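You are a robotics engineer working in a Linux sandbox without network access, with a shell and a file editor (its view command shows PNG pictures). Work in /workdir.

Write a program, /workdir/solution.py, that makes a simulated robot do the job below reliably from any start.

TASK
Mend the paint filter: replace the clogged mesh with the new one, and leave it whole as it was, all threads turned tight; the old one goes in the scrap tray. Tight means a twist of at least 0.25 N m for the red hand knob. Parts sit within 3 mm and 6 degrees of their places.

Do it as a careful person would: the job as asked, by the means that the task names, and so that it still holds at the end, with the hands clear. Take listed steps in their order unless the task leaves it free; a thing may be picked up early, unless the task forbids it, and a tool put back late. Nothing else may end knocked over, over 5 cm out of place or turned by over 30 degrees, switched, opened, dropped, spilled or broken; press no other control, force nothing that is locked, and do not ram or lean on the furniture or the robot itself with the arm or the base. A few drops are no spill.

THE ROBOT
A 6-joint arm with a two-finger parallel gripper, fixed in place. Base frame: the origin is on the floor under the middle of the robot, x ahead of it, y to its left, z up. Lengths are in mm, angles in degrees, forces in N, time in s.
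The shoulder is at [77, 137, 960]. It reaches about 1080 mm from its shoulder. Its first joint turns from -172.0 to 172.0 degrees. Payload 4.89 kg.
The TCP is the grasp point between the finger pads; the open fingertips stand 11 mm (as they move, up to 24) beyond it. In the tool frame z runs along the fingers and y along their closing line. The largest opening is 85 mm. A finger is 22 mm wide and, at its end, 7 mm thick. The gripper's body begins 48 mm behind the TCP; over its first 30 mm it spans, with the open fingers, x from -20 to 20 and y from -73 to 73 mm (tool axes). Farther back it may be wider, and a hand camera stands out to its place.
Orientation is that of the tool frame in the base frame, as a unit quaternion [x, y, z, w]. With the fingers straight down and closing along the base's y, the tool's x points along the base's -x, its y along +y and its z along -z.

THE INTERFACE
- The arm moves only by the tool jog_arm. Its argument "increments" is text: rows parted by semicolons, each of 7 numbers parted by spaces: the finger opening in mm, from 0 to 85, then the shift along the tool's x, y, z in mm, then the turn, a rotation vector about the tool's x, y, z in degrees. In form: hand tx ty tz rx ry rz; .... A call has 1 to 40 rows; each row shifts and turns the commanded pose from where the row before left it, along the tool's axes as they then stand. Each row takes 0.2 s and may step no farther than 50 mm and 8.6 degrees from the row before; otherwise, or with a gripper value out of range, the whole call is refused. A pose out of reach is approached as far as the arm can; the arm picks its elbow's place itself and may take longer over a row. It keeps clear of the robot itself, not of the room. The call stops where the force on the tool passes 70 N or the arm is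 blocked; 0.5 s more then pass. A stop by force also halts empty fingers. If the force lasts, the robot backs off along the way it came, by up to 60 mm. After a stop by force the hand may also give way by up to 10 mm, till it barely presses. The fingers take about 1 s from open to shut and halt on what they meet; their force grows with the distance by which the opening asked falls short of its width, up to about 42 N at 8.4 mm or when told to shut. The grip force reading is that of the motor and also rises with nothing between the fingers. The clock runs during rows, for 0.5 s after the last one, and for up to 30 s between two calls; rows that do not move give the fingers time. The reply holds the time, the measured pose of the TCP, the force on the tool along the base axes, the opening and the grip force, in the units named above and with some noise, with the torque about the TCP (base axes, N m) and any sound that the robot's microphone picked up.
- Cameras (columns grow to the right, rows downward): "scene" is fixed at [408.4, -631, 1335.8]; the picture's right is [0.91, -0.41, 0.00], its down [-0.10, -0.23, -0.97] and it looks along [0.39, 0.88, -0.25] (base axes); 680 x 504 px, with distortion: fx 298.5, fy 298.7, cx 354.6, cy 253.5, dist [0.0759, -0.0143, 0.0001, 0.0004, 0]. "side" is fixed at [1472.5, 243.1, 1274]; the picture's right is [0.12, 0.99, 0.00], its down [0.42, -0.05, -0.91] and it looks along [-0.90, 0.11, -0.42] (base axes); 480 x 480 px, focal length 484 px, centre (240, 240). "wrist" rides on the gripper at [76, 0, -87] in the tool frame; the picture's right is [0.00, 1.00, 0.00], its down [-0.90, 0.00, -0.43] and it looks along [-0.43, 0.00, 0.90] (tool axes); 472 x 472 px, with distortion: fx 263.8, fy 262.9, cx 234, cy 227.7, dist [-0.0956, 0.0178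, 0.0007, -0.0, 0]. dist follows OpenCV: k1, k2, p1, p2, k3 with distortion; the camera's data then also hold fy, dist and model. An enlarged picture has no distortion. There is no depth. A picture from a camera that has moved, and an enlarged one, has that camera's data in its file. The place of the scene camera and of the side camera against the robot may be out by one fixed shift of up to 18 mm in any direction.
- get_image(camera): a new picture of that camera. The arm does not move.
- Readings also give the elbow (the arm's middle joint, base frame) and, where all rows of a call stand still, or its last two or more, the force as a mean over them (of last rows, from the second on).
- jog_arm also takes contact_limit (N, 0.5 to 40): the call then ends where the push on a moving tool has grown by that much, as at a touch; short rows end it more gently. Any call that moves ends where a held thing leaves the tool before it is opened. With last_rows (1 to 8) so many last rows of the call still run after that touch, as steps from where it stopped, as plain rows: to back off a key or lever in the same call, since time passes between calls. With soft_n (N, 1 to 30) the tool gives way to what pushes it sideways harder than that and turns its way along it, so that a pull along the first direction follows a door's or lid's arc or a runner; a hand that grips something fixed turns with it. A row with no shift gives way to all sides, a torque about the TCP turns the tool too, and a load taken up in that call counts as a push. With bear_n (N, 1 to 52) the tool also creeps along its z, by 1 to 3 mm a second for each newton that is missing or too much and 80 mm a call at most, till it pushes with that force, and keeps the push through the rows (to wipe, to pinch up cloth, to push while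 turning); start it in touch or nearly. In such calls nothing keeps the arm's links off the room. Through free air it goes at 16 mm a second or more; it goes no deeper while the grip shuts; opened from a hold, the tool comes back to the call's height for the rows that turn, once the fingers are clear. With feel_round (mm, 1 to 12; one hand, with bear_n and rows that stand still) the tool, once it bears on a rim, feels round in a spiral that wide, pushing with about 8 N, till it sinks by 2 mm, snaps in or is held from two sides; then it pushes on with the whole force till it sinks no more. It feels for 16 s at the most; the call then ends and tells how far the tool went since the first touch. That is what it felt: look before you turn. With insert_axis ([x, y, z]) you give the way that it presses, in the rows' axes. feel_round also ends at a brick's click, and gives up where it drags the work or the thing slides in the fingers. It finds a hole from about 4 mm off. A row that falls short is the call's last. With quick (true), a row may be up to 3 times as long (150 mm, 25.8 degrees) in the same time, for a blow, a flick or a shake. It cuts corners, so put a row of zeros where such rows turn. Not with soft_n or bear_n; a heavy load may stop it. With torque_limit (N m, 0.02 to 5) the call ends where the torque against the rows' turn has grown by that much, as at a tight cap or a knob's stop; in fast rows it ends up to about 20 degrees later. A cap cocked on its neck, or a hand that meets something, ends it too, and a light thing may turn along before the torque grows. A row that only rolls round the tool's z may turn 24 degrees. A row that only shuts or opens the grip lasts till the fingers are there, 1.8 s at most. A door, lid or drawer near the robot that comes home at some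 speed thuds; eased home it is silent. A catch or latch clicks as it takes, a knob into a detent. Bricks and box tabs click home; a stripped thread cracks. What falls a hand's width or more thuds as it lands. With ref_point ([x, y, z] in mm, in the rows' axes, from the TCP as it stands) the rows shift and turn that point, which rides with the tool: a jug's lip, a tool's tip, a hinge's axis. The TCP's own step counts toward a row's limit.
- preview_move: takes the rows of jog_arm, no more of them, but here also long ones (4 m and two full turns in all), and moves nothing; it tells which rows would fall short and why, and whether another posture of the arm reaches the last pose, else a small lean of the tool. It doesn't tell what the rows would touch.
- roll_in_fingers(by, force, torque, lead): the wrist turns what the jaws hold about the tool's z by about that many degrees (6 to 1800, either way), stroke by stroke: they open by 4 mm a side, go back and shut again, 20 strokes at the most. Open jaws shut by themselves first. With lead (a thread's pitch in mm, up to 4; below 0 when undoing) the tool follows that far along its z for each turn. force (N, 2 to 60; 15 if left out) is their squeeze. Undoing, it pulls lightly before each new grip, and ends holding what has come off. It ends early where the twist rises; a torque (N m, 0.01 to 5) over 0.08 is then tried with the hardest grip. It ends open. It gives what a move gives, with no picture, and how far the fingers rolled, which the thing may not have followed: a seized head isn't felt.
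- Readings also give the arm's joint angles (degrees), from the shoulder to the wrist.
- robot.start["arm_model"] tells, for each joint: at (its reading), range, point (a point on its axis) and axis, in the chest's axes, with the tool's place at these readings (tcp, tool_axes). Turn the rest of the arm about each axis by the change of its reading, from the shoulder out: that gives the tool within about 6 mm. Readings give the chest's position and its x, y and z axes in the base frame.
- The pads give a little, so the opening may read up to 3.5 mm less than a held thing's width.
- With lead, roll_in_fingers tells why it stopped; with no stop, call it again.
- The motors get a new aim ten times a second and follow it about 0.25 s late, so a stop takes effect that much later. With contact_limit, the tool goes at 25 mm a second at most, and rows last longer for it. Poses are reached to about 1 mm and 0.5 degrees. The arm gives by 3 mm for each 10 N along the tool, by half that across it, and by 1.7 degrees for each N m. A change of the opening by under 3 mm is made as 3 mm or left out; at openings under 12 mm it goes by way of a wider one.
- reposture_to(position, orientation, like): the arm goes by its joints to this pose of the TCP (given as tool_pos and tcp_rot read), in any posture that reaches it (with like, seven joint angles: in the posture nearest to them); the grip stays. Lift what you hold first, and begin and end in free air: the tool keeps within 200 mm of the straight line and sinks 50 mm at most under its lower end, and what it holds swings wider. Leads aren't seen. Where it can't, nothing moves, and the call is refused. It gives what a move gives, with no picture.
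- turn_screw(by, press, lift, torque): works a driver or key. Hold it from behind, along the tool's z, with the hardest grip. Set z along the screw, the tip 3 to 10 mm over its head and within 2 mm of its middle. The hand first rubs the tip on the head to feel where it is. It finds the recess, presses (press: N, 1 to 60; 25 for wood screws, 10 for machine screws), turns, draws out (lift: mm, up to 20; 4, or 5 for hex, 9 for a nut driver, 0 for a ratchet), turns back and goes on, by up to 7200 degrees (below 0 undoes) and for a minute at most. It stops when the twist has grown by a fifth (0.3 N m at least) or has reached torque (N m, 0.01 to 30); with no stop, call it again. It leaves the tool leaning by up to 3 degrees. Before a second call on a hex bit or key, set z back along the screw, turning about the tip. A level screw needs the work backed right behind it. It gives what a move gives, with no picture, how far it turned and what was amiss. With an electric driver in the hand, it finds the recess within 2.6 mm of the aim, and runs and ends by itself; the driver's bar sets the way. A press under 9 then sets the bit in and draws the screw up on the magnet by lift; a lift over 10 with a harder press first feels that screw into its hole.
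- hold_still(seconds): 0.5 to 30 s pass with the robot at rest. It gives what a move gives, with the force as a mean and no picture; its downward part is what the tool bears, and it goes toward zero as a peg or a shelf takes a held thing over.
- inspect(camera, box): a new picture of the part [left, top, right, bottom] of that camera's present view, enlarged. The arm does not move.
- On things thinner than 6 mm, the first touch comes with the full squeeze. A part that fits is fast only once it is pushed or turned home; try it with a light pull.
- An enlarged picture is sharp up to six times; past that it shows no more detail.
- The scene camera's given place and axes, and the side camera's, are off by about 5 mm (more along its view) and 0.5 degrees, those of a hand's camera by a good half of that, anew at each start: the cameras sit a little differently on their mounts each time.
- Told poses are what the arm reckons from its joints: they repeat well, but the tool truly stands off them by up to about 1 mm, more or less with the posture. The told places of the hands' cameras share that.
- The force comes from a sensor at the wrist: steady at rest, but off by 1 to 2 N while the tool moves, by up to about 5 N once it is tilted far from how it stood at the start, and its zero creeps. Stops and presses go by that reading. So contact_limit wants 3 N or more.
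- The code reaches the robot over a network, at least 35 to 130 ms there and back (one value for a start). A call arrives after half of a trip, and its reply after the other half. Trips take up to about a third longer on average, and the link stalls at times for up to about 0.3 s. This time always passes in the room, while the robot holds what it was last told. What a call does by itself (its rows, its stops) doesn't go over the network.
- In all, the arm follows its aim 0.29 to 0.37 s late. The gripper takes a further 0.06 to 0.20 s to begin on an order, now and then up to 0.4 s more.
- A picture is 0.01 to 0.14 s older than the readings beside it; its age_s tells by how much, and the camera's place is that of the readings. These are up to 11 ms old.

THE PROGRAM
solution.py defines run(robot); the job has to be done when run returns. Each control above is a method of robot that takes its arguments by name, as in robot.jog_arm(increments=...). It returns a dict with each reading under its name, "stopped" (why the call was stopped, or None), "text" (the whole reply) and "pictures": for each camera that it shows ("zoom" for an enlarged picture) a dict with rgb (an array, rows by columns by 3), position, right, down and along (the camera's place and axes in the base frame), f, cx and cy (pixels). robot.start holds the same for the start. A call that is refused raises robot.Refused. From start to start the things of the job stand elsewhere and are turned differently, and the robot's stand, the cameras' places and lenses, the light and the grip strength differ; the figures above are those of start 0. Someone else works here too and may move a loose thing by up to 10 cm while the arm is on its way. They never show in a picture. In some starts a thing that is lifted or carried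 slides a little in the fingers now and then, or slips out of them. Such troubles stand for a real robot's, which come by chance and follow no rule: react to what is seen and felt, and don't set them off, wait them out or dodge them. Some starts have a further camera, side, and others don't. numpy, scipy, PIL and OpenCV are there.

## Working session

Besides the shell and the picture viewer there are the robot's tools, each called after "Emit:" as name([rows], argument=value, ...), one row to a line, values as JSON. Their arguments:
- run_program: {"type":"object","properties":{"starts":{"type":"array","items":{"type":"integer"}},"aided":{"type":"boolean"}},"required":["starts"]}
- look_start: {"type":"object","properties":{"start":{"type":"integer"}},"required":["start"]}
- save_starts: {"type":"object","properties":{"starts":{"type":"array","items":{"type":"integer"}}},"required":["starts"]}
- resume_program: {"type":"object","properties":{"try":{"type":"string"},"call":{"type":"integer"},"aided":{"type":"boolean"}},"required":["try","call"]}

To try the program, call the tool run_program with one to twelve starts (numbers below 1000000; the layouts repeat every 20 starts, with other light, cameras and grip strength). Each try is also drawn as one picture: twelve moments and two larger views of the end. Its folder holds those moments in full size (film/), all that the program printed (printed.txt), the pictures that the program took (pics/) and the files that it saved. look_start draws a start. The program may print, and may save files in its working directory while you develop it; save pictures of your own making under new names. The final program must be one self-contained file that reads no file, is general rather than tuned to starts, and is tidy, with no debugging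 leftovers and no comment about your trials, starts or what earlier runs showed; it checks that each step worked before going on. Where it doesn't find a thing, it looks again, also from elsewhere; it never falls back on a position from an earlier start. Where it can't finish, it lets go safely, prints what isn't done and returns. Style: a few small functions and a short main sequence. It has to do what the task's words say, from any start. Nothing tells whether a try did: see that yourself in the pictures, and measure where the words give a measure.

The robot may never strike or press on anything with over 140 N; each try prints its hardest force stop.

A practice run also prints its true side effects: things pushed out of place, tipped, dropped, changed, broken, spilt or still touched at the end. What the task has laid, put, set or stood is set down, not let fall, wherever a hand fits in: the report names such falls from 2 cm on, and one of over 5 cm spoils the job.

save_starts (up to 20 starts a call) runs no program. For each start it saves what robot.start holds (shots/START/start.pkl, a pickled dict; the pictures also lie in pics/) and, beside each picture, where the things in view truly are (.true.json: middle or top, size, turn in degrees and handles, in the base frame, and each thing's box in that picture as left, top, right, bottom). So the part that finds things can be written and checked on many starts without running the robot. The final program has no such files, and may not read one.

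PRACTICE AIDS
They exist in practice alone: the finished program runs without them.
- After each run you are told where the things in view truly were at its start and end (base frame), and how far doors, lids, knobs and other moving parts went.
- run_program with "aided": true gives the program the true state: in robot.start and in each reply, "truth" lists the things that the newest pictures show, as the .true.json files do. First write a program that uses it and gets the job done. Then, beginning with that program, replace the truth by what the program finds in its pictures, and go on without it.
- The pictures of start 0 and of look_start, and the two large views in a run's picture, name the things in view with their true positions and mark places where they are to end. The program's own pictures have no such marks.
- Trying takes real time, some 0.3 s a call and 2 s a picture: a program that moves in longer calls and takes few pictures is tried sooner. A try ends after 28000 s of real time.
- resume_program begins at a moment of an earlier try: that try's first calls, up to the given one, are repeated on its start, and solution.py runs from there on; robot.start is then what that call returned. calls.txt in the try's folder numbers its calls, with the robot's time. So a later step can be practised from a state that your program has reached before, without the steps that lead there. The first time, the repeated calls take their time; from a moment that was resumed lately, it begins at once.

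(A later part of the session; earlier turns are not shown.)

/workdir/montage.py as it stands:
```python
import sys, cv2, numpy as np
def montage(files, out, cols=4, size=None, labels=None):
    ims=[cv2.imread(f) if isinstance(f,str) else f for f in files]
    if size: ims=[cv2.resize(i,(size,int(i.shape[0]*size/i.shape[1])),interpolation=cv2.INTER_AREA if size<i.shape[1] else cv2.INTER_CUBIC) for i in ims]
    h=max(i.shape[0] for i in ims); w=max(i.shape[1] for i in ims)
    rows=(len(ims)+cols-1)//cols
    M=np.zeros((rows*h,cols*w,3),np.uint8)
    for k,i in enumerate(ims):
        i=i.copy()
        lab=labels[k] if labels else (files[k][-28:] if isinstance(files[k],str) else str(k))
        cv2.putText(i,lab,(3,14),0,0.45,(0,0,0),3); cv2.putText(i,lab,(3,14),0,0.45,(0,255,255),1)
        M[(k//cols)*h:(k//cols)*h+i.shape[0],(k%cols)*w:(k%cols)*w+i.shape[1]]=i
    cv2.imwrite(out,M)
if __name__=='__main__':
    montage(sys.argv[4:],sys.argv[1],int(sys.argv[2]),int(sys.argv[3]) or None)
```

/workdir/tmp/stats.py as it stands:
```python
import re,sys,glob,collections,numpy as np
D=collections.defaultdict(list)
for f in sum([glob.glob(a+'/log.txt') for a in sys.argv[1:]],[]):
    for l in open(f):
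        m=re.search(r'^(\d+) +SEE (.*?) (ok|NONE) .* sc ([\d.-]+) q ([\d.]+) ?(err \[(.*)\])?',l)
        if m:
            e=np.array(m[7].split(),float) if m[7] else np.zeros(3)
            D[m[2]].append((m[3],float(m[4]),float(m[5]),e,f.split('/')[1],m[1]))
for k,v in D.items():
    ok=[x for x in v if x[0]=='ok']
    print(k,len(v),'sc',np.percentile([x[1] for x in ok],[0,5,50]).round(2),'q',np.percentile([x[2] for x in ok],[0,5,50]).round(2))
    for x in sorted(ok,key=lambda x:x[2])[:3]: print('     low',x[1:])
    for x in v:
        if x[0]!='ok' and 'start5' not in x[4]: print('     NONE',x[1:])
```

Emit:
run_program(starts=[2,5,18,1,6,9,10,11,12,13,14,16], aided=true)

```text
start 2: the program ran to its end; ended at 797 s after 384 calls; force stops 0; side effects: none; picture: runs/015_start2/film.png
truly, at the start (base frame, mm): new mesh middle [585.0, 461.0, 760.0], turned 89.0 degrees; filter housing middle [710.0, 475.0, 804.0], turned 0.0 degrees; brass seal collar middle [710.0, 475.0, 847.0], turned 0.0 degrees; red hand knob middle [710.0, 475.0, 865.0], turned 0.0 degrees; scrap tray top [820.0, 616.0, 739.0], turned -3.0 degrees; steel upright middle [360.0, 410.0, 827.0], turned 0.0 degrees; steel upright middle [360.0, 500.0, 827.0], turned 0.0 degrees; steel upright middle [450.0, 410.0, 827.0], turned 0.0 degrees; steel upright middle [450.0, 500.0, 827.0], turned 0.0 degrees; rock wool slab middle [405.0, 610.0, 826.0], turned 0.0 degrees; upright socket box middle [355.0, 338.0, 790.0], turned 0.0 degrees
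truly, at the end (base frame, mm): new mesh middle [710.0, 475.0, 792.0], turned -46.0 degrees; filter housing middle [710.0, 475.0, 804.0], turned -83.0 degrees; brass seal collar middle [710.0, 475.0, 847.0], turned -15.0 degrees; red hand knob middle [710.0, 475.0, 865.0], turned 27.0 degrees; clogged mesh middle [805.0, 622.0, 764.0], turned 58.0 degrees; scrap tray top [820.0, 616.0, 739.0], turned -3.0 degrees; scrap tray middle [820.0, 616.0, 750.0], turned -3.0 degrees; steel upright middle [450.0, 500.0, 827.0], turned 0.0 degrees; steel upright middle [450.0, 410.0, 827.0], turned 0.0 degrees; leaflet middle [769.0, 803.0, 868.0], turned -1.0 degrees; rock wool slab middle [405.0, 610.0, 826.0], turned 0.0 degrees; steel upright middle [360.0, 500.0, 827.0], turned 0.0 degrees; black leakage switch middle [1028.0, 430.0, 772.0], turned 0.0 degrees; steel upright middle [360.0, 410.0, 827.0], turned 0.0 degrees; white blanking piece middle [1015.0, 570.0, 746.0], turned 0.0 degrees; upright socket box middle [355.0, 338.0, 790.0], turned 0.0 degrees

start 5: the program ran to its end; ended at 895 s after 444 calls; force stops 0; side effects: none; picture: runs/015_start5/film.png
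truly, at the start (base frame, mm): new mesh middle [437.0, 487.0, 760.0], turned 32.0 degrees; filter housing middle [610.0, 525.0, 804.0], turned 0.0 degrees; brass seal collar middle [610.0, 525.0, 847.0], turned 0.0 degrees; red hand knob middle [610.0, 525.0, 865.0], turned 0.0 degrees; scrap tray top [789.0, 624.0, 739.0], turned -20.0 degrees; steel upright middle [350.0, 460.0, 827.0], turned 0.0 degrees
truly, at the end (base frame, mm): new mesh middle [610.0, 525.0, 792.0], turned -88.0 degrees; filter housing middle [610.0, 525.0, 804.0], turned -105.0 degrees; brass seal collar middle [610.0, 525.0, 847.0], turned -135.0 degrees; red hand knob middle [610.0, 525.0, 865.0], turned -32.0 degrees; clogged mesh middle [803.0, 634.0, 764.0], turned 1.0 degrees; scrap tray top [789.0, 624.0, 739.0], turned -20.0 degrees; steel upright middle [350.0, 550.0, 827.0], turned 0.0 degrees; steel upright middle [350.0, 460.0, 827.0], turned 0.0 degrees; scrap tray middle [789.0, 624.0, 750.0], turned -20.0 degrees; rock wool slab middle [305.0, 660.0, 826.0], turned 0.0 degrees; steel upright middle [260.0, 550.0, 827.0], turned 0.0 degrees; black leakage switch middle [928.0, 480.0, 772.0], turned 0.0 degrees; steel upright middle [260.0, 460.0, 827.0], turned 0.0 degrees; leaflet middle [603.0, 901.0, 868.0], turned -8.0 degrees; white blanking piece middle [915.0, 620.0, 746.0], turned 0.0 degrees; upright socket box middle [255.0, 388.0, 790.0], turned 0.0 degrees
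Looking again: the red knob is not where it was.

start 18: the program ran to its end; ended at 975 s after 455 calls; force stops 0; side effects: none; picture: runs/015_start18/film.png
truly, at the start (base frame, mm): new mesh middle [624.0, 651.0, 760.0], turned -22.0 degrees; filter housing middle [710.0, 525.0, 804.0], turned 0.0 degrees; brass seal collar middle [710.0, 525.0, 847.0], turned 0.0 degrees; red hand knob middle [710.0, 525.0, 865.0], turned 0.0 degrees; scrap tray top [919.0, 491.0, 739.0], turned 7.0 degrees; steel upright middle [450.0, 460.0, 827.0], turned 0.0 degrees; steel upright middle [360.0, 460.0, 827.0], turned 0.0 degrees; steel upright middle [450.0, 550.0, 827.0], turned 0.0 degrees; upright socket box middle [355.0, 388.0, 790.0], turned 0.0 degrees; steel upright middle [360.0, 550.0, 827.0], turned 0.0 degrees; rock wool slab middle [405.0, 660.0, 826.0], turned 0.0 degrees
truly, at the end (base frame, mm): new mesh middle [710.0, 525.0, 792.0], turned -104.0 degrees; filter housing middle [710.0, 525.0, 804.0], turned -70.0 degrees; brass seal collar middle [710.0, 525.0, 847.0], turned -54.0 degrees; red hand knob middle [710.0, 525.0, 865.0], turned -36.0 degrees; clogged mesh middle [943.0, 486.0, 764.0], turned -1.0 degrees; scrap tray top [919.0, 491.0, 739.0], turned 7.0 degrees; steel upright middle [450.0, 550.0, 827.0], turned 0.0 degrees; steel upright middle [450.0, 460.0, 827.0], turned 0.0 degrees; scrap tray middle [919.0, 491.0, 750.0], turned 7.0 degrees; leaflet middle [783.0, 843.0, 868.0], turned 0.0 degrees; rock wool slab middle [405.0, 660.0, 826.0], turned 0.0 degrees; black leakage switch middle [1028.0, 480.0, 772.0], turned 0.0 degrees; steel upright middle [360.0, 550.0, 827.0], turned 0.0 degrees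; steel upright middle [360.0, 460.0, 827.0], turned 0.0 degrees; white blanking piece middle [1015.0, 620.0, 746.0], turned 0.0 degrees; upright socket box middle [355.0, 388.0, 790.0], turned 0.0 degrees
Looking again: the red knob slipped out of the fingers.
Looking again: the brass collar slipped out of the fingers.
Looking again: the housing slipped out of the fingers.
Looking again: the new mesh is not where it was.

start 1: the program ran to its end; ended at 770 s after 384 calls; force stops 0; side effects: none; picture: runs/015_start1/film.png
truly, at the start (base frame, mm): new mesh middle [589.0, 519.0, 760.0], turned -92.0 degrees; filter housing middle [660.0, 375.0, 804.0], turned 0.0 degrees; brass seal collar middle [660.0, 375.0, 847.0], turned 0.0 degrees; red hand knob middle [660.0, 375.0, 865.0], turned 0.0 degrees; scrap tray top [852.0, 349.0, 739.0], turned -14.0 degrees
truly, at the end (base frame, mm): new mesh middle [660.0, 375.0, 792.0], turned 179.0 degrees; filter housing middle [660.0, 375.0, 804.0], turned 90.0 degrees; brass seal collar middle [660.0, 375.0, 847.0], turned 45.0 degrees; red hand knob middle [660.0, 375.0, 865.0], turned 24.0 degrees; clogged mesh middle [852.0, 350.0, 764.0], turned 0.0 degrees; scrap tray top [852.0, 349.0, 739.0], turned -14.0 degrees; steel upright middle [400.0, 400.0, 827.0], turned 0.0 degrees; scrap tray middle [852.0, 349.0, 750.0], turned -14.0 degrees; steel upright middle [400.0, 310.0, 827.0], turned 0.0 degrees; leaflet middle [766.0, 674.0, 868.0], turned -7.0 degrees; rock wool slab middle [355.0, 510.0, 826.0], turned 0.0 degrees; steel upright middle [310.0, 400.0, 827.0], turned 0.0 degrees; black leakage switch middle [978.0, 330.0, 772.0], turned 0.0 degrees; steel upright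 middle [310.0, 310.0, 827.0], turned 0.0 degrees; white blanking piece middle [965.0, 470.0, 746.0], turned 0.0 degrees; upright socket box middle [305.0, 238.0, 790.0], turned 0.0 degrees
Looking again: the brass collar slipped out of the fingers.

start 6: the program ran to its end; ended at 749 s after 371 calls; force stops 0; side effects: none; picture: runs/015_start6/film.png
truly, at the start (base frame, mm): new mesh middle [374.0, 420.0, 760.0], turned -30.0 degrees; filter housing middle [510.0, 525.0, 804.0], turned 0.0 degrees; brass seal collar middle [510.0, 525.0, 847.0], turned 0.0 degrees; red hand knob middle [510.0, 525.0, 865.0], turned 0.0 degrees; scrap tray top [688.0, 534.0, 739.0], turned 16.0 degrees; scrap tray middle [688.0, 534.0, 750.0], turned 16.0 degrees; steel upright middle [250.0, 460.0, 827.0], turned 0.0 degrees; black leakage switch middle [828.0, 480.0, 772.0], turned 0.0 degrees
truly, at the end (base frame, mm): new mesh middle [510.0, 526.0, 792.0], turned 180.0 degrees; filter housing middle [510.0, 525.0, 804.0], turned 0.0 degrees; brass seal collar middle [510.0, 525.0, 847.0], turned 15.0 degrees; red hand knob middle [482.0, 629.0, 747.0], turned 120.0 degrees; clogged mesh middle [689.0, 533.0, 764.0], turned -60.0 degrees; scrap tray top [688.0, 534.0, 739.0], turned 16.0 degrees; steel upright middle [250.0, 460.0, 827.0], turned 0.0 degrees; steel upright middle [160.0, 460.0, 827.0], turned 0.0 degrees; steel upright middle [250.0, 550.0, 827.0], turned 0.0 degrees; upright socket box middle [155.0, 388.0, 790.0], turned 0.0 degrees; steel upright middle [160.0, 550.0, 827.0], turned 0.0 degrees; rock wool slab middle [205.0, 660.0, 826.0], turned 0.0 degrees
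Stopped, as the brass collar is not to be found standing on the table. Not done: fit the brass collar; fit the red knob; tighten the knob

start 9: the program ran to its end; ended at 806 s after 384 calls; force stops 0; side effects: none; picture: runs/015_start9/film.png
truly, at the start (base frame, mm): new mesh middle [606.0, 455.0, 760.0], turned -38.0 degrees; filter housing middle [610.0, 375.0, 804.0], turned 0.0 degrees; brass seal collar middle [610.0, 375.0, 847.0], turned 0.0 degrees; red hand knob middle [610.0, 375.0, 865.0], turned 0.0 degrees; scrap tray top [803.0, 322.0, 739.0], turned 8.0 degrees; steel upright middle [350.0, 310.0, 827.0], turned 0.0 degrees; steel upright middle [350.0, 400.0, 827.0], turned 0.0 degrees; steel upright middle [260.0, 310.0, 827.0], turned 0.0 degrees; steel upright middle [260.0, 400.0, 827.0], turned 0.0 degrees; rock wool slab middle [305.0, 510.0, 826.0], turned 0.0 degrees; upright socket box middle [255.0, 238.0, 790.0], turned 0.0 degrees
truly, at the end (base frame, mm): new mesh middle [610.0, 374.0, 792.0], turned 68.0 degrees; filter housing middle [610.0, 375.0, 804.0], turned 0.0 degrees; brass seal collar middle [610.0, 374.0, 847.0], turned -150.0 degrees; red hand knob middle [610.0, 375.0, 865.0], turned 26.0 degrees; clogged mesh middle [801.0, 320.0, 764.0], turned -60.0 degrees; scrap tray top [803.0, 322.0, 739.0], turned 8.0 degrees; steel upright middle [350.0, 400.0, 827.0], turned 0.0 degrees; scrap tray middle [803.0, 322.0, 750.0], turned 8.0 degrees; steel upright middle [350.0, 310.0, 827.0], turned 0.0 degrees; leaflet middle [650.0, 699.0, 868.0], turned 19.0 degrees; rock wool slab middle [305.0, 510.0, 826.0], turned 0.0 degrees; black leakage switch middle [928.0, 330.0, 772.0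], turned 0.0 degrees; steel upright middle [260.0, 400.0, 827.0], turned 0.0 degrees; steel upright middle [260.0, 310.0, 827.0], turned 0.0 degrees; white blanking piece middle [915.0, 470.0, 746.0], turned 0.0 degrees; upright socket box middle [255.0, 238.0, 790.0], turned 0.0 degrees

start 10: the program ran to its end; ended at 825 s after 402 calls; force stops 0; side effects: none; picture: runs/015_start10/film.png
truly, at the start (base frame, mm): new mesh middle [657.0, 338.0, 760.0], turned 9.0 degrees; filter housing middle [660.0, 475.0, 804.0], turned 0.0 degrees; brass seal collar middle [660.0, 475.0, 847.0], turned 0.0 degrees; red hand knob middle [660.0, 475.0, 865.0], turned 0.0 degrees; scrap tray top [731.0, 587.0, 739.0], turned 6.0 degrees; steel upright middle [400.0, 410.0, 827.0], turned 0.0 degrees; upright socket box middle [305.0, 338.0, 790.0], turned 0.0 degrees; steel upright middle [310.0, 410.0, 827.0], turned 0.0 degrees; steel upright middle [400.0, 500.0, 827.0], turned 0.0 degrees
truly, at the end (base frame, mm): new mesh middle [660.0, 475.0, 792.0], turned 84.0 degrees; filter housing middle [660.0, 474.0, 804.0], turned -90.0 degrees; brass seal collar middle [659.0, 475.0, 847.0], turned -135.0 degrees; red hand knob middle [660.0, 475.0, 865.0], turned 24.0 degrees; clogged mesh middle [731.0, 588.0, 764.0], turned 0.0 degrees; scrap tray top [731.0, 587.0, 739.0], turned 6.0 degrees; scrap tray middle [731.0, 587.0, 750.0], turned 6.0 degrees; steel upright middle [400.0, 500.0, 827.0], turned 0.0 degrees; steel upright middle [400.0, 410.0, 827.0], turned 0.0 degrees; rock wool slab middle [355.0, 610.0, 826.0], turned 0.0 degrees; leaflet middle [685.0, 827.0, 868.0], turned 2.0 degrees; black leakage switch middle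 [978.0, 430.0, 772.0], turned 0.0 degrees; steel upright middle [310.0, 500.0, 827.0], turned 0.0 degrees; steel upright middle [310.0, 410.0, 827.0], turned 0.0 degrees; white blanking piece middle [965.0, 570.0, 746.0], turned 0.0 degrees; upright socket box middle [305.0, 338.0, 790.0], turned 0.0 degrees

start 11: the program ran to its end; ended at 783 s after 387 calls; force stops 0; side effects: none; picture: runs/015_start11/film.png
truly, at the start (base frame, mm): new mesh middle [454.0, 470.0, 760.0], turned -98.0 degrees; filter housing middle [560.0, 475.0, 804.0], turned 0.0 degrees; brass seal collar middle [560.0, 475.0, 847.0], turned 0.0 degrees; red hand knob middle [560.0, 475.0, 865.0], turned 0.0 degrees; scrap tray top [742.0, 482.0, 739.0], turned 8.0 degrees
truly, at the end (base frame, mm): new mesh middle [560.0, 475.0, 792.0], turned -24.0 degrees; filter housing middle [560.0, 475.0, 804.0], turned -1.0 degrees; brass seal collar middle [560.0, 475.0, 847.0], turned 105.0 degrees; red hand knob middle [560.0, 475.0, 865.0], turned 80.0 degrees; clogged mesh middle [743.0, 482.0, 764.0], turned -60.0 degrees; scrap tray top [742.0, 482.0, 739.0], turned 8.0 degrees; leaflet middle [612.0, 714.0, 868.0], turned 7.0 degrees; scrap tray middle [742.0, 482.0, 750.0], turned 8.0 degrees; steel upright middle [300.0, 500.0, 827.0], turned 0.0 degrees; steel upright middle [300.0, 410.0, 827.0], turned 0.0 degrees; rock wool slab middle [255.0, 610.0, 826.0], turned 0.0 degrees; steel upright middle [210.0, 500.0, 827.0], turned 0.0 degrees; black leakage switch middle [878.0, 430.0, 772.0], turned 0.0 degrees; steel upright middle [210.0, 410.0, 827.0], turned 0.0 degrees; white blanking piece middle [865.0, 570.0, 746.0], turned 0.0 degrees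; upright socket box middle [205.0, 338.0, 790.0], turned 0.0 degrees

start 12: the program ran to its end; ended at 631 s after 311 calls; force stops 0; side effects: none; picture: runs/015_start12/film.png
truly, at the start (base frame, mm): new mesh middle [505.0, 315.0, 760.0], turned 140.0 degrees; filter housing middle [510.0, 375.0, 804.0], turned 0.0 degrees; brass seal collar middle [510.0, 375.0, 847.0], turned 0.0 degrees; red hand knob middle [510.0, 375.0, 865.0], turned 0.0 degrees; scrap tray top [654.0, 445.0, 739.0], turned 32.0 degrees
truly, at the end (base frame, mm): new mesh middle [510.0, 375.0, 792.0], turned 96.0 degrees; white pressure ring middle [510.0, 374.0, 825.0], turned 0.0 degrees; filter housing middle [510.0, 375.0, 804.0], turned -105.0 degrees; brass seal collar middle [450.0, 405.0, 747.0], turned 100.0 degrees; red hand knob middle [482.0, 479.0, 747.0], turned 120.0 degrees; clogged mesh middle [654.0, 445.0, 764.0], turned -30.0 degrees; scrap tray top [654.0, 445.0, 739.0], turned 32.0 degrees; steel upright middle [250.0, 400.0, 827.0], turned 0.0 degrees; steel upright middle [250.0, 310.0, 827.0], turned 0.0 degrees; rock wool slab middle [205.0, 510.0, 826.0], turned 0.0 degrees; scrap tray middle [654.0, 445.0, 750.0], turned 32.0 degrees; steel upright middle [160.0, 400.0, 827.0], turned 0.0 degrees
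Looking again: the brass collar slipped out of the fingers.
Stopped, as the hand has no room at the brass collar. Not done: fit the brass collar; fit the red knob; tighten the knob

start 13: the program ran to its end; ended at 804 s after 385 calls; force stops 0; side effects: none; picture: runs/015_start13/film.png
truly, at the start (base frame, mm): new mesh middle [698.0, 378.0, 760.0], turned 86.0 degrees; filter housing middle [660.0, 475.0, 804.0], turned 0.0 degrees; brass seal collar middle [660.0, 475.0, 847.0], turned 0.0 degrees; red hand knob middle [660.0, 475.0, 865.0], turned 0.0 degrees; scrap tray top [845.0, 438.0, 739.0], turned -22.0 degrees; steel upright middle [310.0, 500.0, 827.0], turned 0.0 degrees; steel upright middle [310.0, 410.0, 827.0], turned 0.0 degrees; rock wool slab middle [355.0, 610.0, 826.0], turned 0.0 degrees; steel upright middle [400.0, 500.0, 827.0], turned 0.0 degrees; steel upright middle [400.0, 410.0, 827.0], turned 0.0 degrees; upright socket box middle [305.0, 338.0, 790.0], turned 0.0 degrees; leaflet middle [55.0, 789.0, 868.0], turned 0.0 degrees; short top track middle [60.0, 347.0, 748.0], turned 0.0 degrees
truly, at the end (base frame, mm): new mesh middle [660.0, 475.0, 792.0], turned -134.0 degrees; filter housing middle [660.0, 475.0, 804.0], turned 0.0 degrees; brass seal collar middle [660.0, 475.0, 847.0], turned 0.0 degrees; red hand knob middle [660.0, 475.0, 865.0], turned -93.0 degrees; clogged mesh middle [840.0, 424.0, 764.0], turned -60.0 degrees; scrap tray top [845.0, 438.0, 739.0], turned -22.0 degrees; steel upright middle [400.0, 500.0, 827.0], turned 0.0 degrees; scrap tray middle [845.0, 438.0, 750.0], turned -22.0 degrees; steel upright middle [400.0, 410.0, 827.0], turned 0.0 degrees;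 leaflet middle [636.0, 778.0, 868.0], turned 18.0 degrees; rock wool slab middle [355.0, 610.0, 826.0], turned 0.0 degrees; steel upright middle [310.0, 500.0, 827.0], turned 0.0 degrees; black leakage switch middle [978.0, 430.0, 772.0], turned 0.0 degrees; steel upright middle [310.0, 410.0, 827.0], turned 0.0 degrees; white blanking piece middle [965.0, 570.0, 746.0], turned 0.0 degrees; upright socket box middle [305.0, 338.0, 790.0], turned 0.0 degrees

start 14: the program ran to its end; ended at 893 s after 431 calls; force stops 0; side effects: none; picture: runs/015_start14/film.png
truly, at the start (base frame, mm): new mesh middle [391.0, 420.0, 760.0], turned 169.0 degrees; filter housing middle [560.0, 525.0, 804.0], turned 0.0 degrees; brass seal collar middle [560.0, 525.0, 847.0], turned 0.0 degrees; red hand knob middle [560.0, 525.0, 865.0], turned 0.0 degrees; scrap tray top [764.0, 480.0, 739.0], turned 22.0 degrees; steel upright middle [210.0, 550.0, 827.0], turned 0.0 degrees; steel upright middle [210.0, 460.0, 827.0], turned 0.0 degrees; steel upright middle [300.0, 550.0, 827.0], turned 0.0 degrees; steel upright middle [300.0, 460.0, 827.0], turned 0.0 degrees; rock wool slab middle [255.0, 660.0, 826.0], turned 0.0 degrees; upright socket box middle [205.0, 388.0, 790.0], turned 0.0 degrees; short top track middle [-40.0, 397.0, 748.0], turned 0.0 degrees
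truly, at the end (base frame, mm): new mesh middle [560.0, 525.0, 792.0], turned 17.0 degrees; filter housing middle [560.0, 525.0, 804.0], turned -91.0 degrees; brass seal collar middle [560.0, 525.0, 847.0], turned 45.0 degrees; red hand knob middle [560.0, 525.0, 865.0], turned -95.0 degrees; clogged mesh middle [764.0, 481.0, 764.0], turned -30.0 degrees; scrap tray top [764.0, 480.0, 739.0], turned 22.0 degrees; leaflet middle [546.0, 794.0, 868.0], turned 12.0 degrees; steel upright middle [300.0, 550.0, 827.0], turned 0.0 degrees; steel upright middle [300.0, 460.0, 827.0], turned 0.0 degrees; scrap tray middle [764.0, 480.0, 750.0], turned 22.0 degrees; rock wool slab middle [255.0, 660.0, 826.0], turned 0.0 degrees; steel upright middle [210.0, 550.0, 827.0], turned 0.0 degrees; black leakage switch middle [878.0, 480.0, 772.0], turned 0.0 degrees; steel upright middle [210.0, 460.0, 827.0], turned 0.0 degrees; white blanking piece middle [865.0, 620.0, 746.0], turned 0.0 degrees; upright socket box middle [205.0, 388.0, 790.0], turned 0.0 degrees
Looking again: the new mesh is not where it was.

start 16: the program ran to its end; ended at 788 s after 386 calls; force stops 0; side effects: none; picture: runs/015_start16/film.png
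truly, at the start (base frame, mm): new mesh middle [484.0, 559.0, 760.0], turned 122.0 degrees; filter housing middle [560.0, 475.0, 804.0], turned 0.0 degrees; brass seal collar middle [560.0, 475.0, 847.0], turned 0.0 degrees; red hand knob middle [560.0, 475.0, 865.0], turned 0.0 degrees; scrap tray top [727.0, 447.0, 739.0], turned -17.0 degrees
truly, at the end (base frame, mm): new mesh middle [560.0, 475.0, 792.0], turned 77.0 degrees; filter housing middle [560.0, 475.0, 804.0], turned -15.0 degrees; brass seal collar middle [561.0, 475.0, 847.0], turned 105.0 degrees; red hand knob middle [560.0, 475.0, 865.0], turned 84.0 degrees; clogged mesh middle [728.0, 448.0, 764.0], turned 45.0 degrees; scrap tray top [727.0, 447.0, 739.0], turned -17.0 degrees; scrap tray middle [727.0, 447.0, 750.0], turned -17.0 degrees; steel upright middle [300.0, 500.0, 827.0], turned 0.0 degrees; steel upright middle [300.0, 410.0, 827.0], turned 0.0 degrees; leaflet middle [533.0, 807.0, 868.0], turned 2.0 degrees; rock wool slab middle [255.0, 610.0, 826.0], turned 0.0 degrees; steel upright middle [210.0, 500.0, 827.0], turned 0.0 degrees; black leakage switch middle [878.0, 430.0, 772.0], turned 0.0 degrees; steel upright middle [210.0, 410.0, 827.0], turned 0.0 degrees; white blanking piece middle [865.0, 570.0, 746.0], turned 0.0 degrees; upright socket box middle [205.0, 338.0, 790.0], turned 0.0 degrees
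```

```bash
cd /workdir; grep -n "SEE brass" runs/015_start6/log.txt | tail -8 | cut -c1-200; echo; tail -n 22 runs/015_start12/log.txt | cut -c1-200 | head -3;  grep -B8 -A6 "Looking again" runs/015_start12/log.txt | cut -c1-210; tail -n 32 runs/015_start12/log.txt | grep -v survey/fly | cut -c1-210;  echo; grep -h -B1 "slipped out" runs/015_start{18,1}/log.txt | cut -c1-200
```

```text
347:324    SEE brass collar NONE [606.3 506.5 742.3] off [ 3.7  0.6 -4.8] turn [-5.1  3.4  0.2] sc 0.14 q 0.24 err [  95.9  -19.  -110.6]
349:326    SEE brass collar NONE [778.4 497.6 750.8] off [-4.1 -4.6  3.7] turn [ 2.7 -4.3 -0.2] sc 0.09 q 0.25 err [ 268.9  -27.1 -102.2]
360:344    SEE brass collar NONE [599.4 507.8 755.8] off [ 0.9 -4.   8.7] turn [2.1 7.5 0.1] sc 0.14 q 0.27 err [ 88.6 -17.  -97.2]
362:346    SEE brass collar NONE [252.2 646.9 750.6] off [ 6.  -2.2  3.5] turn [3.9 3.  0.2] sc 0.12 q 0.19 err [-258.1  122.3 -102.4]
364:348    SEE brass collar NONE [423.8 516.6 742. ] off [ 5.3 -3.9 -5.1] turn [ -3.  -10.6   0.1] sc 0.13 q 0.19 err [ -85.1   -8.7 -110.9]
375:366    SEE brass collar NONE [603.9 509.3 747.2] off [6.3 7.5 0.1] turn [-11.4  -2.1   0.1] sc 0.14 q 0.23 err [  94.1  -16.8 -105.6]
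377:368    SEE brass collar NONE [422.4 514.3 735.8] off [  3.8  -0.1 -11.3] turn [4.9 4.5 0. ] sc 0.13 q 0.20 err [ -88.1  -10.2 -117.2]
379:370    SEE brass collar NONE [250.6 384.1 734. ] off [  1.7   4.1 -13.1] turn [6.9 2.3 0.1] sc 0.09 q 0.16 err [-259.7 -140.1 -119. ]

287    SEE housing ok [511.2 374.  959.4] off [ 0.3 -0.5  0. ] turn [  -0.1    0.1 -105.3] sc 0.54 q 0.93 err [ 2.1  0.  -0.6]
   HOLD [ 0.2 -1.  -0.7] axis [-0.3  0. ]
288 579s fit [511.5 375.9 946.8] tilt 0.2 j6 -3.1 F [ 0.3  0.  -1.1] T 0.0 w 47.2  
130 270s take_off/pick/reach_for [511.4 374.9 866.6] tilt 0.2 j6 -3.2 F [ 0.3 -0.4  0. ] T -0.01 w 45.6  
131    SEE brass collar ok [511.4 374.9 852.6] off [-0.1  0.   0.1] turn [ 0.  -0.  -0.2] sc 0.49 q 0.74 err [ 1.5 -0.1 -0.4]
132 272s take_off/pick/close_on/set_fingers [511.4 374.9 866.7] tilt 0.2 j6 -3.2 F [0.5 0.1 0. ] T 0.0 w 26.8  
133 275s take_off/pick/rise [511.1 375.  907.8] tilt 0.2 j6 -3.2 F [ 0.  -0.3 -1.3] T -0.04 w 26.8  
134    SEE brass collar ok [511.6 374.3 893.7] off [ 0.5 -0.8  0. ] turn [-0.  -0.1 -0.2] sc 0.55 q 0.90 err [ 1.6  0.3 -0.3]
   HOLD [-0.1 -0.8 14.1] axis [ 0.2 -0.1]
   PLAN brass collar [390.6 465.2 760.9] roll -19 tilt 0 gap 29
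135 278s take_off/park/set_down/carry_to/travel/fly [390.8 464.8 918.8] tilt 0.1 j6 -18.9 F [ 0.4 -0.9 -1. ] T 0.01 w 14.4 stopped in row 9: the held thing left the tool; the commande ['heard: thud']
## Looking again: the brass collar slipped out of the fingers.
136 280s let_go/release/set_fingers [390.9 464.7 918.8] tilt 0.1 j6 -18.9 F [ 0.7 -0.9 -0.8] T 0.01 w 45.6  
137 282s let_go [390.7 464.4 963.9] tilt 0.1 j6 -18.9 F [ 0.1  0.  -0.2] T 0.0 w 45.6  
138 284s locate/look_at/fly [391.7 463.9 964. ] tilt 0.1 j6 -19.0 F [-0.4 -0.6  0.2] T -0.02 w 45.6  
139    SEE brass collar NONE [393.6 455.3 910.9] off [ 2.  -9.1  6.2] turn [ 0.9 -0.2 29.9] sc 0.15 q 0.05 err [-56.4  50.4 157.9]
140 292s locate/search/survey/fly [ 534.1  511.4 1094.1] tilt 0.2 j6 -161.8 F [ 0.3 -1.  -0.7] T 0.02 w 45.6  
142 295s locate/search/survey/fly [ 419.1  450.7 1094.6] tilt 0.2 j6 -114.9 F [ 0.1 -0.6 -0.6] T 0.01 w 45.6  
279 566s fit/pick/reach_for [601.9 269.8 840.6] tilt 0.3 j6 -1.2 F [ 0.2 -0.4  0.4] T 0.01 w 66.0  
280 568s fit/pick/reach_for [602.5 270.5 807.6] tilt 0.3 j6 -1.3 F [ 0.2 -0.2  1. ] T 0.01 w 66.0  
281    SEE housing ok [602.4 270.1 808.5] off [0.2 0.2 0.2] turn [   0.    -0.1 -120. ] sc 0.67 q 0.94 err [ 1.4  0.1 -0.5]
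282 570s fit/pick/close_on/set_fingers [602.5 270.5 807.8] tilt 0.3 j6 -1.3 F [ 0.2 -0.2  1. ] T 0.01 w 47.2  
283 572s fit/pick/rise [602.3 270.4 832.2] tilt 0.4 j6 -1.3 F [ 0.3 -0.6 -2. ] T -0.02 w 47.2  
284    SEE housing ok [602.2 269.9 832.9] off [ 0.  -0.1 -0. ] turn [   0.1   -0.  -119.9] sc 0.59 q 0.93 err [ 2.2 -0.1 -0.1]
   HOLD [ 0.2 -0.5 -0.7] axis [-0.3  0.1]
   PLAN housing [511.4 375.3 840.1] roll -3 tilt 0 gap 50
285 576s fit/carry_to/travel/fly [511.5 374.6 968.5] tilt 0.2 j6 -3.3 F [ 0.3 -0.6 -1.1] T 0.0 w 47.2  
286 577s fit/carry_to/travel [510.8 375.  958.7] tilt 0.2 j6 -3.2 F [ 0.   0.2 -0.6] T 0.0 w 47.2  
287    SEE housing ok [511.2 374.  959.4] off [ 0.3 -0.5  0. ] turn [  -0.1    0.1 -105.3] sc 0.54 q 0.93 err [ 2.1  0.  -0.6]
   HOLD [ 0.2 -1.  -0.7] axis [-0.3  0. ]
288 579s fit [511.5 375.9 946.8] tilt 0.2 j6 -3.1 F [ 0.3  0.  -1.1] T 0.0 w 47.2  
289 580s fit [511.4 375.9 946.9] tilt 0.2 j6 -3.1 F [ 0.5 -0.3 -1.2] T 0.0 w 47.2  
290 589s fit/slide_down/rise [511.8 376.3 839.7] tilt 0.2 j6 -3.1 F [-0.3 -0.3  0.5] T 0.03 w 47.2 stopped in row 38: the force on the tool changed by as much  
291 590s fit/release/set_fingers [511.8 376.4 839.7] tilt 0.2 j6 -3.1 F [ 0.1 -0.3  0.6] T 0.03 w 66.8  
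292 592s let_go [511.4 376.1 884.7] tilt 0.2 j6 -3.1 F [-0.3 -0.3  0.2] T -0.01 w 66.8  
293 594s locate/look_at/fly [520.5 380.3 918. ] tilt 0.2 j6 -3.1 F [ 0.5 -1.1  0.5] T 0.0 w 66.8  
294    SEE housing ok [511.5 375.3 840.5] off [-0.7 -0.   0.1] turn [   0.2   -0.  -105.3] sc 0.52 q 0.86 err [ 1.5  0.4 -0.5]
## Done: fit the housing
   PLAN brass collar [451.8 404.6 767.2] roll 78 tilt 0 gap 0
   PLAN brass collar [451.8 404.6 767.2] roll 78 tilt 0 gap 0
## Stopped, as the hand has no room at the brass collar. Not done: fit the brass collar; fit the red knob; tighten the knob
311 631s _run_module_as_main/_run_code/let_go [ 468.6  429.1 1139.7] tilt 0.1 j6 158.2 F [ 0.2 -1.1  0.1] T -0.03 w 66.8  

119 269s take_off/park/set_down/carry_to/travel [695.1 423.8 794.2] tilt 0.4 j6 83.9 F [-0.1  0.3  0.6] T 0.02 w 24.3 stopped in row 8: the held thing left the tool; the commande 
## Looking again: the red knob slipped out of the fingers.
--
134 296s take_off/park/set_down/carry_to/travel/fly [654.2 551.  919.4] tilt 0.3 j6 65.7 F [ 0.5  0.1 -0.3] T 0.0 w 15.2 stopped in row 14: the held thing left the tool; the command ['heard: thud']
## Looking again: the brass collar slipped out of the fingers.
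--
168 375s take_off/park/set_down/carry_to/travel [785.5 420.4 833.3] tilt 0.2 j6 81.0 F [ 0.6 -0.1  0.2] T 0.01 w 36.5 stopped in row 8: the held thing left the tool; the commande 
## Looking again: the housing slipped out of the fingers.
--
136 283s take_off/park/set_down/carry_to/travel [524.5 465.5 787.6] tilt 0.2 j6 -41.8 F [-0.3 -0.1  0.1] T -0.01 w 14.4 stopped in row 8: the held thing left the tool; the commande 
## Looking again: the brass collar slipped out of the fingers.
```

```bash
cd /workdir && python3 tmp/stats.py 'runs/015_*' | grep -v "     low"; ls runs/015_start6/pics | tail -n 100 | grep zoom.png | head; ls runs/015_start12/pics | grep zoom.png | tail -3
```

```text
red knob 415 sc [0.29 0.5  0.56] q [0.78 0.84 0.89]
     NONE (0.18, 0.27, array([ 270.4, -141.6,   -7.1]), '015_start18', '5')
scrap tray 36 sc [0.57 0.6  0.62] q [0.76 0.83 0.9 ]
new mesh 78 sc [0.39 0.41 0.48] q [0.71 0.73 0.88]
     NONE (0.07, 0.17, array([ 36.9, -35.8,  -3.2]), '015_start14', '225')
     NONE (0.08, 0.1, array([ 39.6, -32.4,  -9.9]), '015_start14', '228')
     NONE (0.22, 0.24, array([ 0.6, -1.3, -5.8]), '015_start18', '254')
     NONE (0.19, 0.29, array([-0.1, -2.1, -5.3]), '015_start18', '257')
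brass collar 125 sc [0.32 0.48 0.57] q [0.73 0.75 0.9 ]
     NONE (0.15, 0.05, array([-56.4,  50.4, 157.9]), '015_start12', '139')
     NONE (0.14, 0.23, array([  87.2,  -19.7, -129.5]), '015_start6', '304')
     NONE (0.11, 0.21, array([ 346.3,   78.6, -124.2]), '015_start6', '322')
     NONE (0.14, 0.24, array([  95.9,  -19. , -110.6]), '015_start6', '324')
     NONE (0.09, 0.25, array([ 268.9,  -27.1, -102.2]), '015_start6', '326')
     NONE (0.14, 0.27, array([ 88.6, -17. , -97.2]), '015_start6', '344')
     NONE (0.12, 0.19, array([-258.1,  122.3, -102.4]), '015_start6', '346')
     NONE (0.13, 0.19, array([ -85.1,   -8.7, -110.9]), '015_start6', '348')
     NONE (0.14, 0.23, array([  94.1,  -16.8, -105.6]), '015_start6', '366')
     NONE (0.13, 0.2, array([ -88.1,  -10.2, -117.2]), '015_start6', '368')
     NONE (0.09, 0.16, array([-259.7, -140.1, -119. ]), '015_start6', '370')
     NONE (0.22, 0.31, array([ 16.4, -86.3, 145. ]), '015_start18', '138')
housing 120 sc [0.42 0.46 0.6 ] q [0.78 0.81 0.93]
     NONE (0.04, 0.18, array([-28.5,  -7.7,  38.8]), '015_start18', '172')
pressure ring 120 sc [0.45 0.48 0.54] q [0.72 0.77 0.89]
clogged mesh 62 sc [0.35 0.36 0.4 ] q [0.65 0.67 0.87]
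     NONE (0.3, 0.31, array([-2.8, -0.7,  7.1]), '015_start18', '230')
298_zoom.png
305_zoom.png
309_zoom.png
313_zoom.png
316_zoom.png
319_zoom.png
326_zoom.png
328_zoom.png
347_zoom.png
367_zoom.png
326_zoom.png
330_zoom.png
337_zoom.png
```

```bash
cd /workdir && grep -n "Done: fit the housing" -A28 runs/015_start6/log.txt | cut -c1-200; grep "SEE brass" runs/015_start6/log.txt | head -12| cut -c1-200; echo; sed -n '/Looking again/,/Done: take off the brass/p' runs/015_start12/log.txt | grep -v survey/fly | cut -c1-200;  grep -B3 "slipped out" runs/015_start{18,1}/log.txt | cut -c1-200 | grep -v Looking
```

```text
297:## Done: fit the housing
298-   PLAN brass collar [586.3 629.5 761.4] roll -49 tilt 0 gap 35
299-265 545s fit/pick/reach_for/set_fingers [519.  531.5 918.9] tilt 0.0 j6 -6.8 F [ 0.6 -0.7 -0.6] T 0.04 w 45.5  
300-266 548s fit/pick/reach_for/travel/fly [585.9 629.4 918.6] tilt 0.3 j6 -49.2 F [ 0.5 -0.4 -1.4] T 0.05 w 45.5  
301-267 550s fit/pick/reach_for/travel [586.7 629.6 789.2] tilt 0.3 j6 -49.2 F [ 0.1 -0.9 -0.8] T 0.03 w 45.5  
302-268    SEE brass collar ok [586.  629.3 746.9] off [-0.3 -0.2  0. ] turn [ 0.2  0.  59.9] sc 0.61 q 0.88 err [ 1.  -0.7 -0.1]
303-269 552s fit/pick/reach_for [586.3 629.1 779.1] tilt 0.3 j6 -49.2 F [ 1.2 -0.2  0. ] T 0.03 w 45.5  
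304-270 554s fit/pick/reach_for [586.5 629.1 760.9] tilt 0.3 j6 -49.2 F [ 0.8 -0.7 -1.1] T 0.02 w 45.5  
305-271    SEE brass collar ok [586.4 629.4 747. ] off [0.4 0.1 0. ] turn [ 0.   0.  59.9] sc 0.65 q 0.88 err [ 1.4 -0.6 -0. ]
306-272 556s fit/pick/close_on/set_fingers [586.5 629.1 761.1] tilt 0.3 j6 -49.2 F [ 0.8 -0.9 -1.2] T 0.04 w 26.6  
307-273 558s fit/pick/rise [586.5 629.1 786.4] tilt 0.3 j6 -49.2 F [ 0.8 -0.2 -1.3] T 0.02 w 26.6  
308-274    SEE brass collar ok [587.8 629.3 772.4] off [ 1.4 -0.1  0.1] turn [ 0.1 -0.3 59.9] sc 0.55 q 0.91 err [ 1.8 -0.7  0.4]
309-   HOLD [-0.2 -1.4 14. ] axis [0.3 0.4]
310-   PLAN brass collar [510.5 525.4 867.1] roll -7 tilt 0 gap 61
311-275 562s fit/carry_to/travel/fly [509.9 525.2 921.3] tilt 0.4 j6 -6.8 F [ 1.  -0.1 -1.3] T 0.05 w 26.6  
312-276 563s fit/carry_to/travel [510.  525.5 911.4] tilt 0.4 j6 -6.8 F [ 0.6 -0.6 -0.6] T 0.04 w 26.6  
313-277    SEE brass collar ok [512.  525.8 897.1] off [ 1.   1.  -0.3] turn [ 0.  -0.2 15.1] sc 0.58 q 0.92 err [ 2.  -0.2  0.1]
314-   HOLD [-1.6 -1.3 14.3] axis [0.3 0.5]
315-278 565s fit [509.4 524.4 899.8] tilt 0.4 j6 -6.9 F [ 1.  -0.6 -0.8] T 0.04 w 26.6  
316-279 566s fit [509.4 524.4 899.9] tilt 0.4 j6 -6.9 F [ 1.2 -0.4 -0.6] T 0.04 w 26.6  
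317-280 570s fit/slide_down/rise [509.3 524.8 867. ] tilt 0.6 j6 -6.9 F [-0.1 -1.4  3.9] T 0.05 w 26.6  
318-281 572s fit/release/set_fingers [509.3 524.8 867. ] tilt 0.4 j6 -6.9 F [ 0.5 -0.8 -0.9] T 0.04 w 44.8  
319-282 574s let_go [509.4 524.7 909.5] tilt 0.4 j6 -6.9 F [ 0.6  0.  -1. ] T 0.02 w 44.8  
320-283 576s locate/look_at/fly [511.1 525.4 909.7] tilt 0.3 j6 -6.7 F [ 0.4 -0.5 -1.3] T 0.04 w 44.8  
321-284    SEE brass collar ok [511.4 524.9 852.7] off [ 0.1 -0.2  0. ] turn [ 0.1 -0.1 15.1] sc 0.62 q 0.77 err [ 1.4 -0.1 -0.3]
322-285 578s locate/search/look_at/fly [511.4 524.7 909.7] tilt 0.3 j6 -6.8 F [ 0.2 -1.  -1.1] T 0.03 w 44.8  
323-286    SEE brass collar ok [511.1 525.  852.7] off [-0.4  0.3 -0.4] turn [0.1 0.  0.1] sc 0.61 q 0.80 err [ 1.1 -0.  -0.3]
324-287 586s locate/search/survey/fly [ 656.7  564.1 1094.6] tilt 2.9 j6 -161.1 F [ 0.3 -0.2 -1. ] T 0.05 w 44.8  
325-289 590s locate/search/survey/fly [ 537.9  510.5 1094.7] tilt 0.3 j6 -114.6 F [ 0.2  0.2 -1.2] T 0.03 w 44.8  
128    SEE brass collar ok [511.6 524.7 852.9] off [ 0.1  0.1 -0.2] turn [0.2 0.1 0.1] sc 0.58 q 0.77 err [ 1.6 -0.3 -0.1]
131    SEE brass collar ok [511.6 524.7 853. ] off [-0. -0.  0.] turn [0.3 0.  0.1] sc 0.48 q 0.75 err [ 1.6 -0.3 -0. ]
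134    SEE brass collar ok [512.4 524.5 894.7] off [ 0.5 -0.5  0. ] turn [0.3 0.2 0.1] sc 0.55 q 0.92 err [ 1.3 -0.5 -0.3]
137    SEE brass collar ok [587.1 628.6 772.6] off [ 0.6 -1.4  0.1] turn [-0.   0.1 59.9] sc 0.51 q 0.92 err [ 2.1 -0.4 -0.4]
143    SEE brass collar ok [586.3 629.5 746.9] off [-0.3 -0.1 -0.2] turn [ 0.1  0.1 59.9] sc 0.65 q 0.90 err [ 1.3 -0.5 -0.1]
268    SEE brass collar ok [586.  629.3 746.9] off [-0.3 -0.2  0. ] turn [ 0.2  0.  59.9] sc 0.61 q 0.88 err [ 1.  -0.7 -0.1]
271    SEE brass collar ok [586.4 629.4 747. ] off [0.4 0.1 0. ] turn [ 0.   0.  59.9] sc 0.65 q 0.88 err [ 1.4 -0.6 -0. ]
274    SEE brass collar ok [587.8 629.3 772.4] off [ 1.4 -0.1  0.1] turn [ 0.1 -0.3 59.9] sc 0.55 q 0.91 err [ 1.8 -0.7  0.4]
277    SEE brass collar ok [512.  525.8 897.1] off [ 1.   1.  -0.3] turn [ 0.  -0.2 15.1] sc 0.58 q 0.92 err [ 2.  -0.2  0.1]
284    SEE brass collar ok [511.4 524.9 852.7] off [ 0.1 -0.2  0. ] turn [ 0.1 -0.1 15.1] sc 0.62 q 0.77 err [ 1.4 -0.1 -0.3]
286    SEE brass collar ok [511.1 525.  852.7] off [-0.4  0.3 -0.4] turn [0.1 0.  0.1] sc 0.61 q 0.80 err [ 1.1 -0.  -0.3]
304    SEE brass collar NONE [595.9 505.4 723.4] off [ -3.6  -0.4 -23.7] turn [ -1.6 -12.6   0.1] sc 0.14 q 0.23 err [  87.2  -19.7 -129.5]

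## Looking again: the brass collar slipped out of the fingers.
136 280s let_go/release/set_fingers [390.9 464.7 918.8] tilt 0.1 j6 -18.9 F [ 0.7 -0.9 -0.8] T 0.01 w 45.6  
137 282s let_go [390.7 464.4 963.9] tilt 0.1 j6 -18.9 F [ 0.1  0.  -0.2] T 0.0 w 45.6  
138 284s locate/look_at/fly [391.7 463.9 964. ] tilt 0.1 j6 -19.0 F [-0.4 -0.6  0.2] T -0.02 w 45.6  
139    SEE brass collar NONE [393.6 455.3 910.9] off [ 2.  -9.1  6.2] turn [ 0.9 -0.2 29.9] sc 0.15 q 0.05 err [-56.4  50.4 157.9]
   places brass collar [(0.42, [453.0, 404.0]), (0.22, [448.0, 345.0]), (0.21, [458.0, 372.0]), (0.2, [487.0, 479.0]), (0.16, [418.0, 370.0]), (0.14, [574.0, 405.0])]
156 322s locate/search/pick_out/look_at/fly [ 452.8  404.1 1095.2] tilt 0.1 j6 148.2 F [-0.7 -0.1 -0.4] T -0.02 w 45.6  
157    SEE brass collar ok [451.9 404.6 752.7] off [-0.7  0.6  5.9] turn [-0.2 -0.  -0.2] sc 0.59 q 0.94 err [ 1.9 -0.5 -0.3]
## Done: take off the brass collar
runs/015_start18/log.txt-117 265s take_off/park/set_down/carry_to/travel/fly [694.8 426.7 926.3] tilt 0.2 j6 77.1 F [ 0.5  1.1 -0.8] T 0.0 w 36.9  
runs/015_start18/log.txt-118 266s take_off/park/set_down/carry_to/travel/fly [694.6 423.6 926.4] tilt 0.4 j6 83.9 F [ 0.4 -0.1 -0.1] T 0.0 w 36.9  
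runs/015_start18/log.txt-119 269s take_off/park/set_down/carry_to/travel [695.1 423.8 794.2] tilt 0.4 j6 83.9 F [-0.1  0.3  0.6] T 0.02 w 24.3 stopped in row 8: the held thing left the tool; the comma
--
runs/015_start18/log.txt-   HOLD [-0.1  0.5 14.5] axis [-0.  -0.3]
runs/015_start18/log.txt-   PLAN brass collar [575.4 586.6 761.6] roll 159 tilt 0 gap 21
runs/015_start18/log.txt-134 296s take_off/park/set_down/carry_to/travel/fly [654.2 551.  919.4] tilt 0.3 j6 65.7 F [ 0.5  0.1 -0.3] T 0.0 w 15.2 stopped in row 14: the held thing left the tool; the c
--
runs/015_start18/log.txt-   PLAN housing [785.1 420.7 807.7] roll 81 tilt 0 gap 34
runs/015_start18/log.txt-167 372s take_off/park/set_down/carry_to/travel/fly [785.1 420.3 964.4] tilt 0.3 j6 80.5 F [-0.2  0.4 -1.6] T 0.0 w 47.1  
runs/015_start18/log.txt-168 375s take_off/park/set_down/carry_to/travel [785.5 420.4 833.3] tilt 0.2 j6 81.0 F [ 0.6 -0.1  0.2] T 0.01 w 36.5 stopped in row 8: the held thing left the tool; the comma
--
runs/015_start1/log.txt-   PLAN brass collar [524.4 465.7 763.2] roll -41 tilt 0 gap 23
runs/015_start1/log.txt-135 281s take_off/park/set_down/carry_to/travel/fly [523.8 466.2 919.3] tilt 0.1 j6 -41.2 F [ 0.  -0.1 -0.6] T 0.01 w 25.8  
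runs/015_start1/log.txt-136 283s take_off/park/set_down/carry_to/travel [524.5 465.5 787.6] tilt 0.2 j6 -41.8 F [-0.3 -0.1  0.1] T -0.01 w 14.4 stopped in row 8: the held thing left the tool; the comm
```

```bash
cd /workdir && ls runs/015_start12/ runs/015_start12/pics | tr '\n' ' ' | cut -c1-100; python3 montage.py tmp/m.png 3 420 runs/015_start6/pics/{319,326,328}_zoom.png $(ls runs/015_start12/pics/*_wrist.png | tail -3) $(ls runs/015_start12/map*.png | tail -3)
```

```text
runs/015_start12/: calls.txt film film.png log.txt map040.png map044.png map155.png map234.png map31
```

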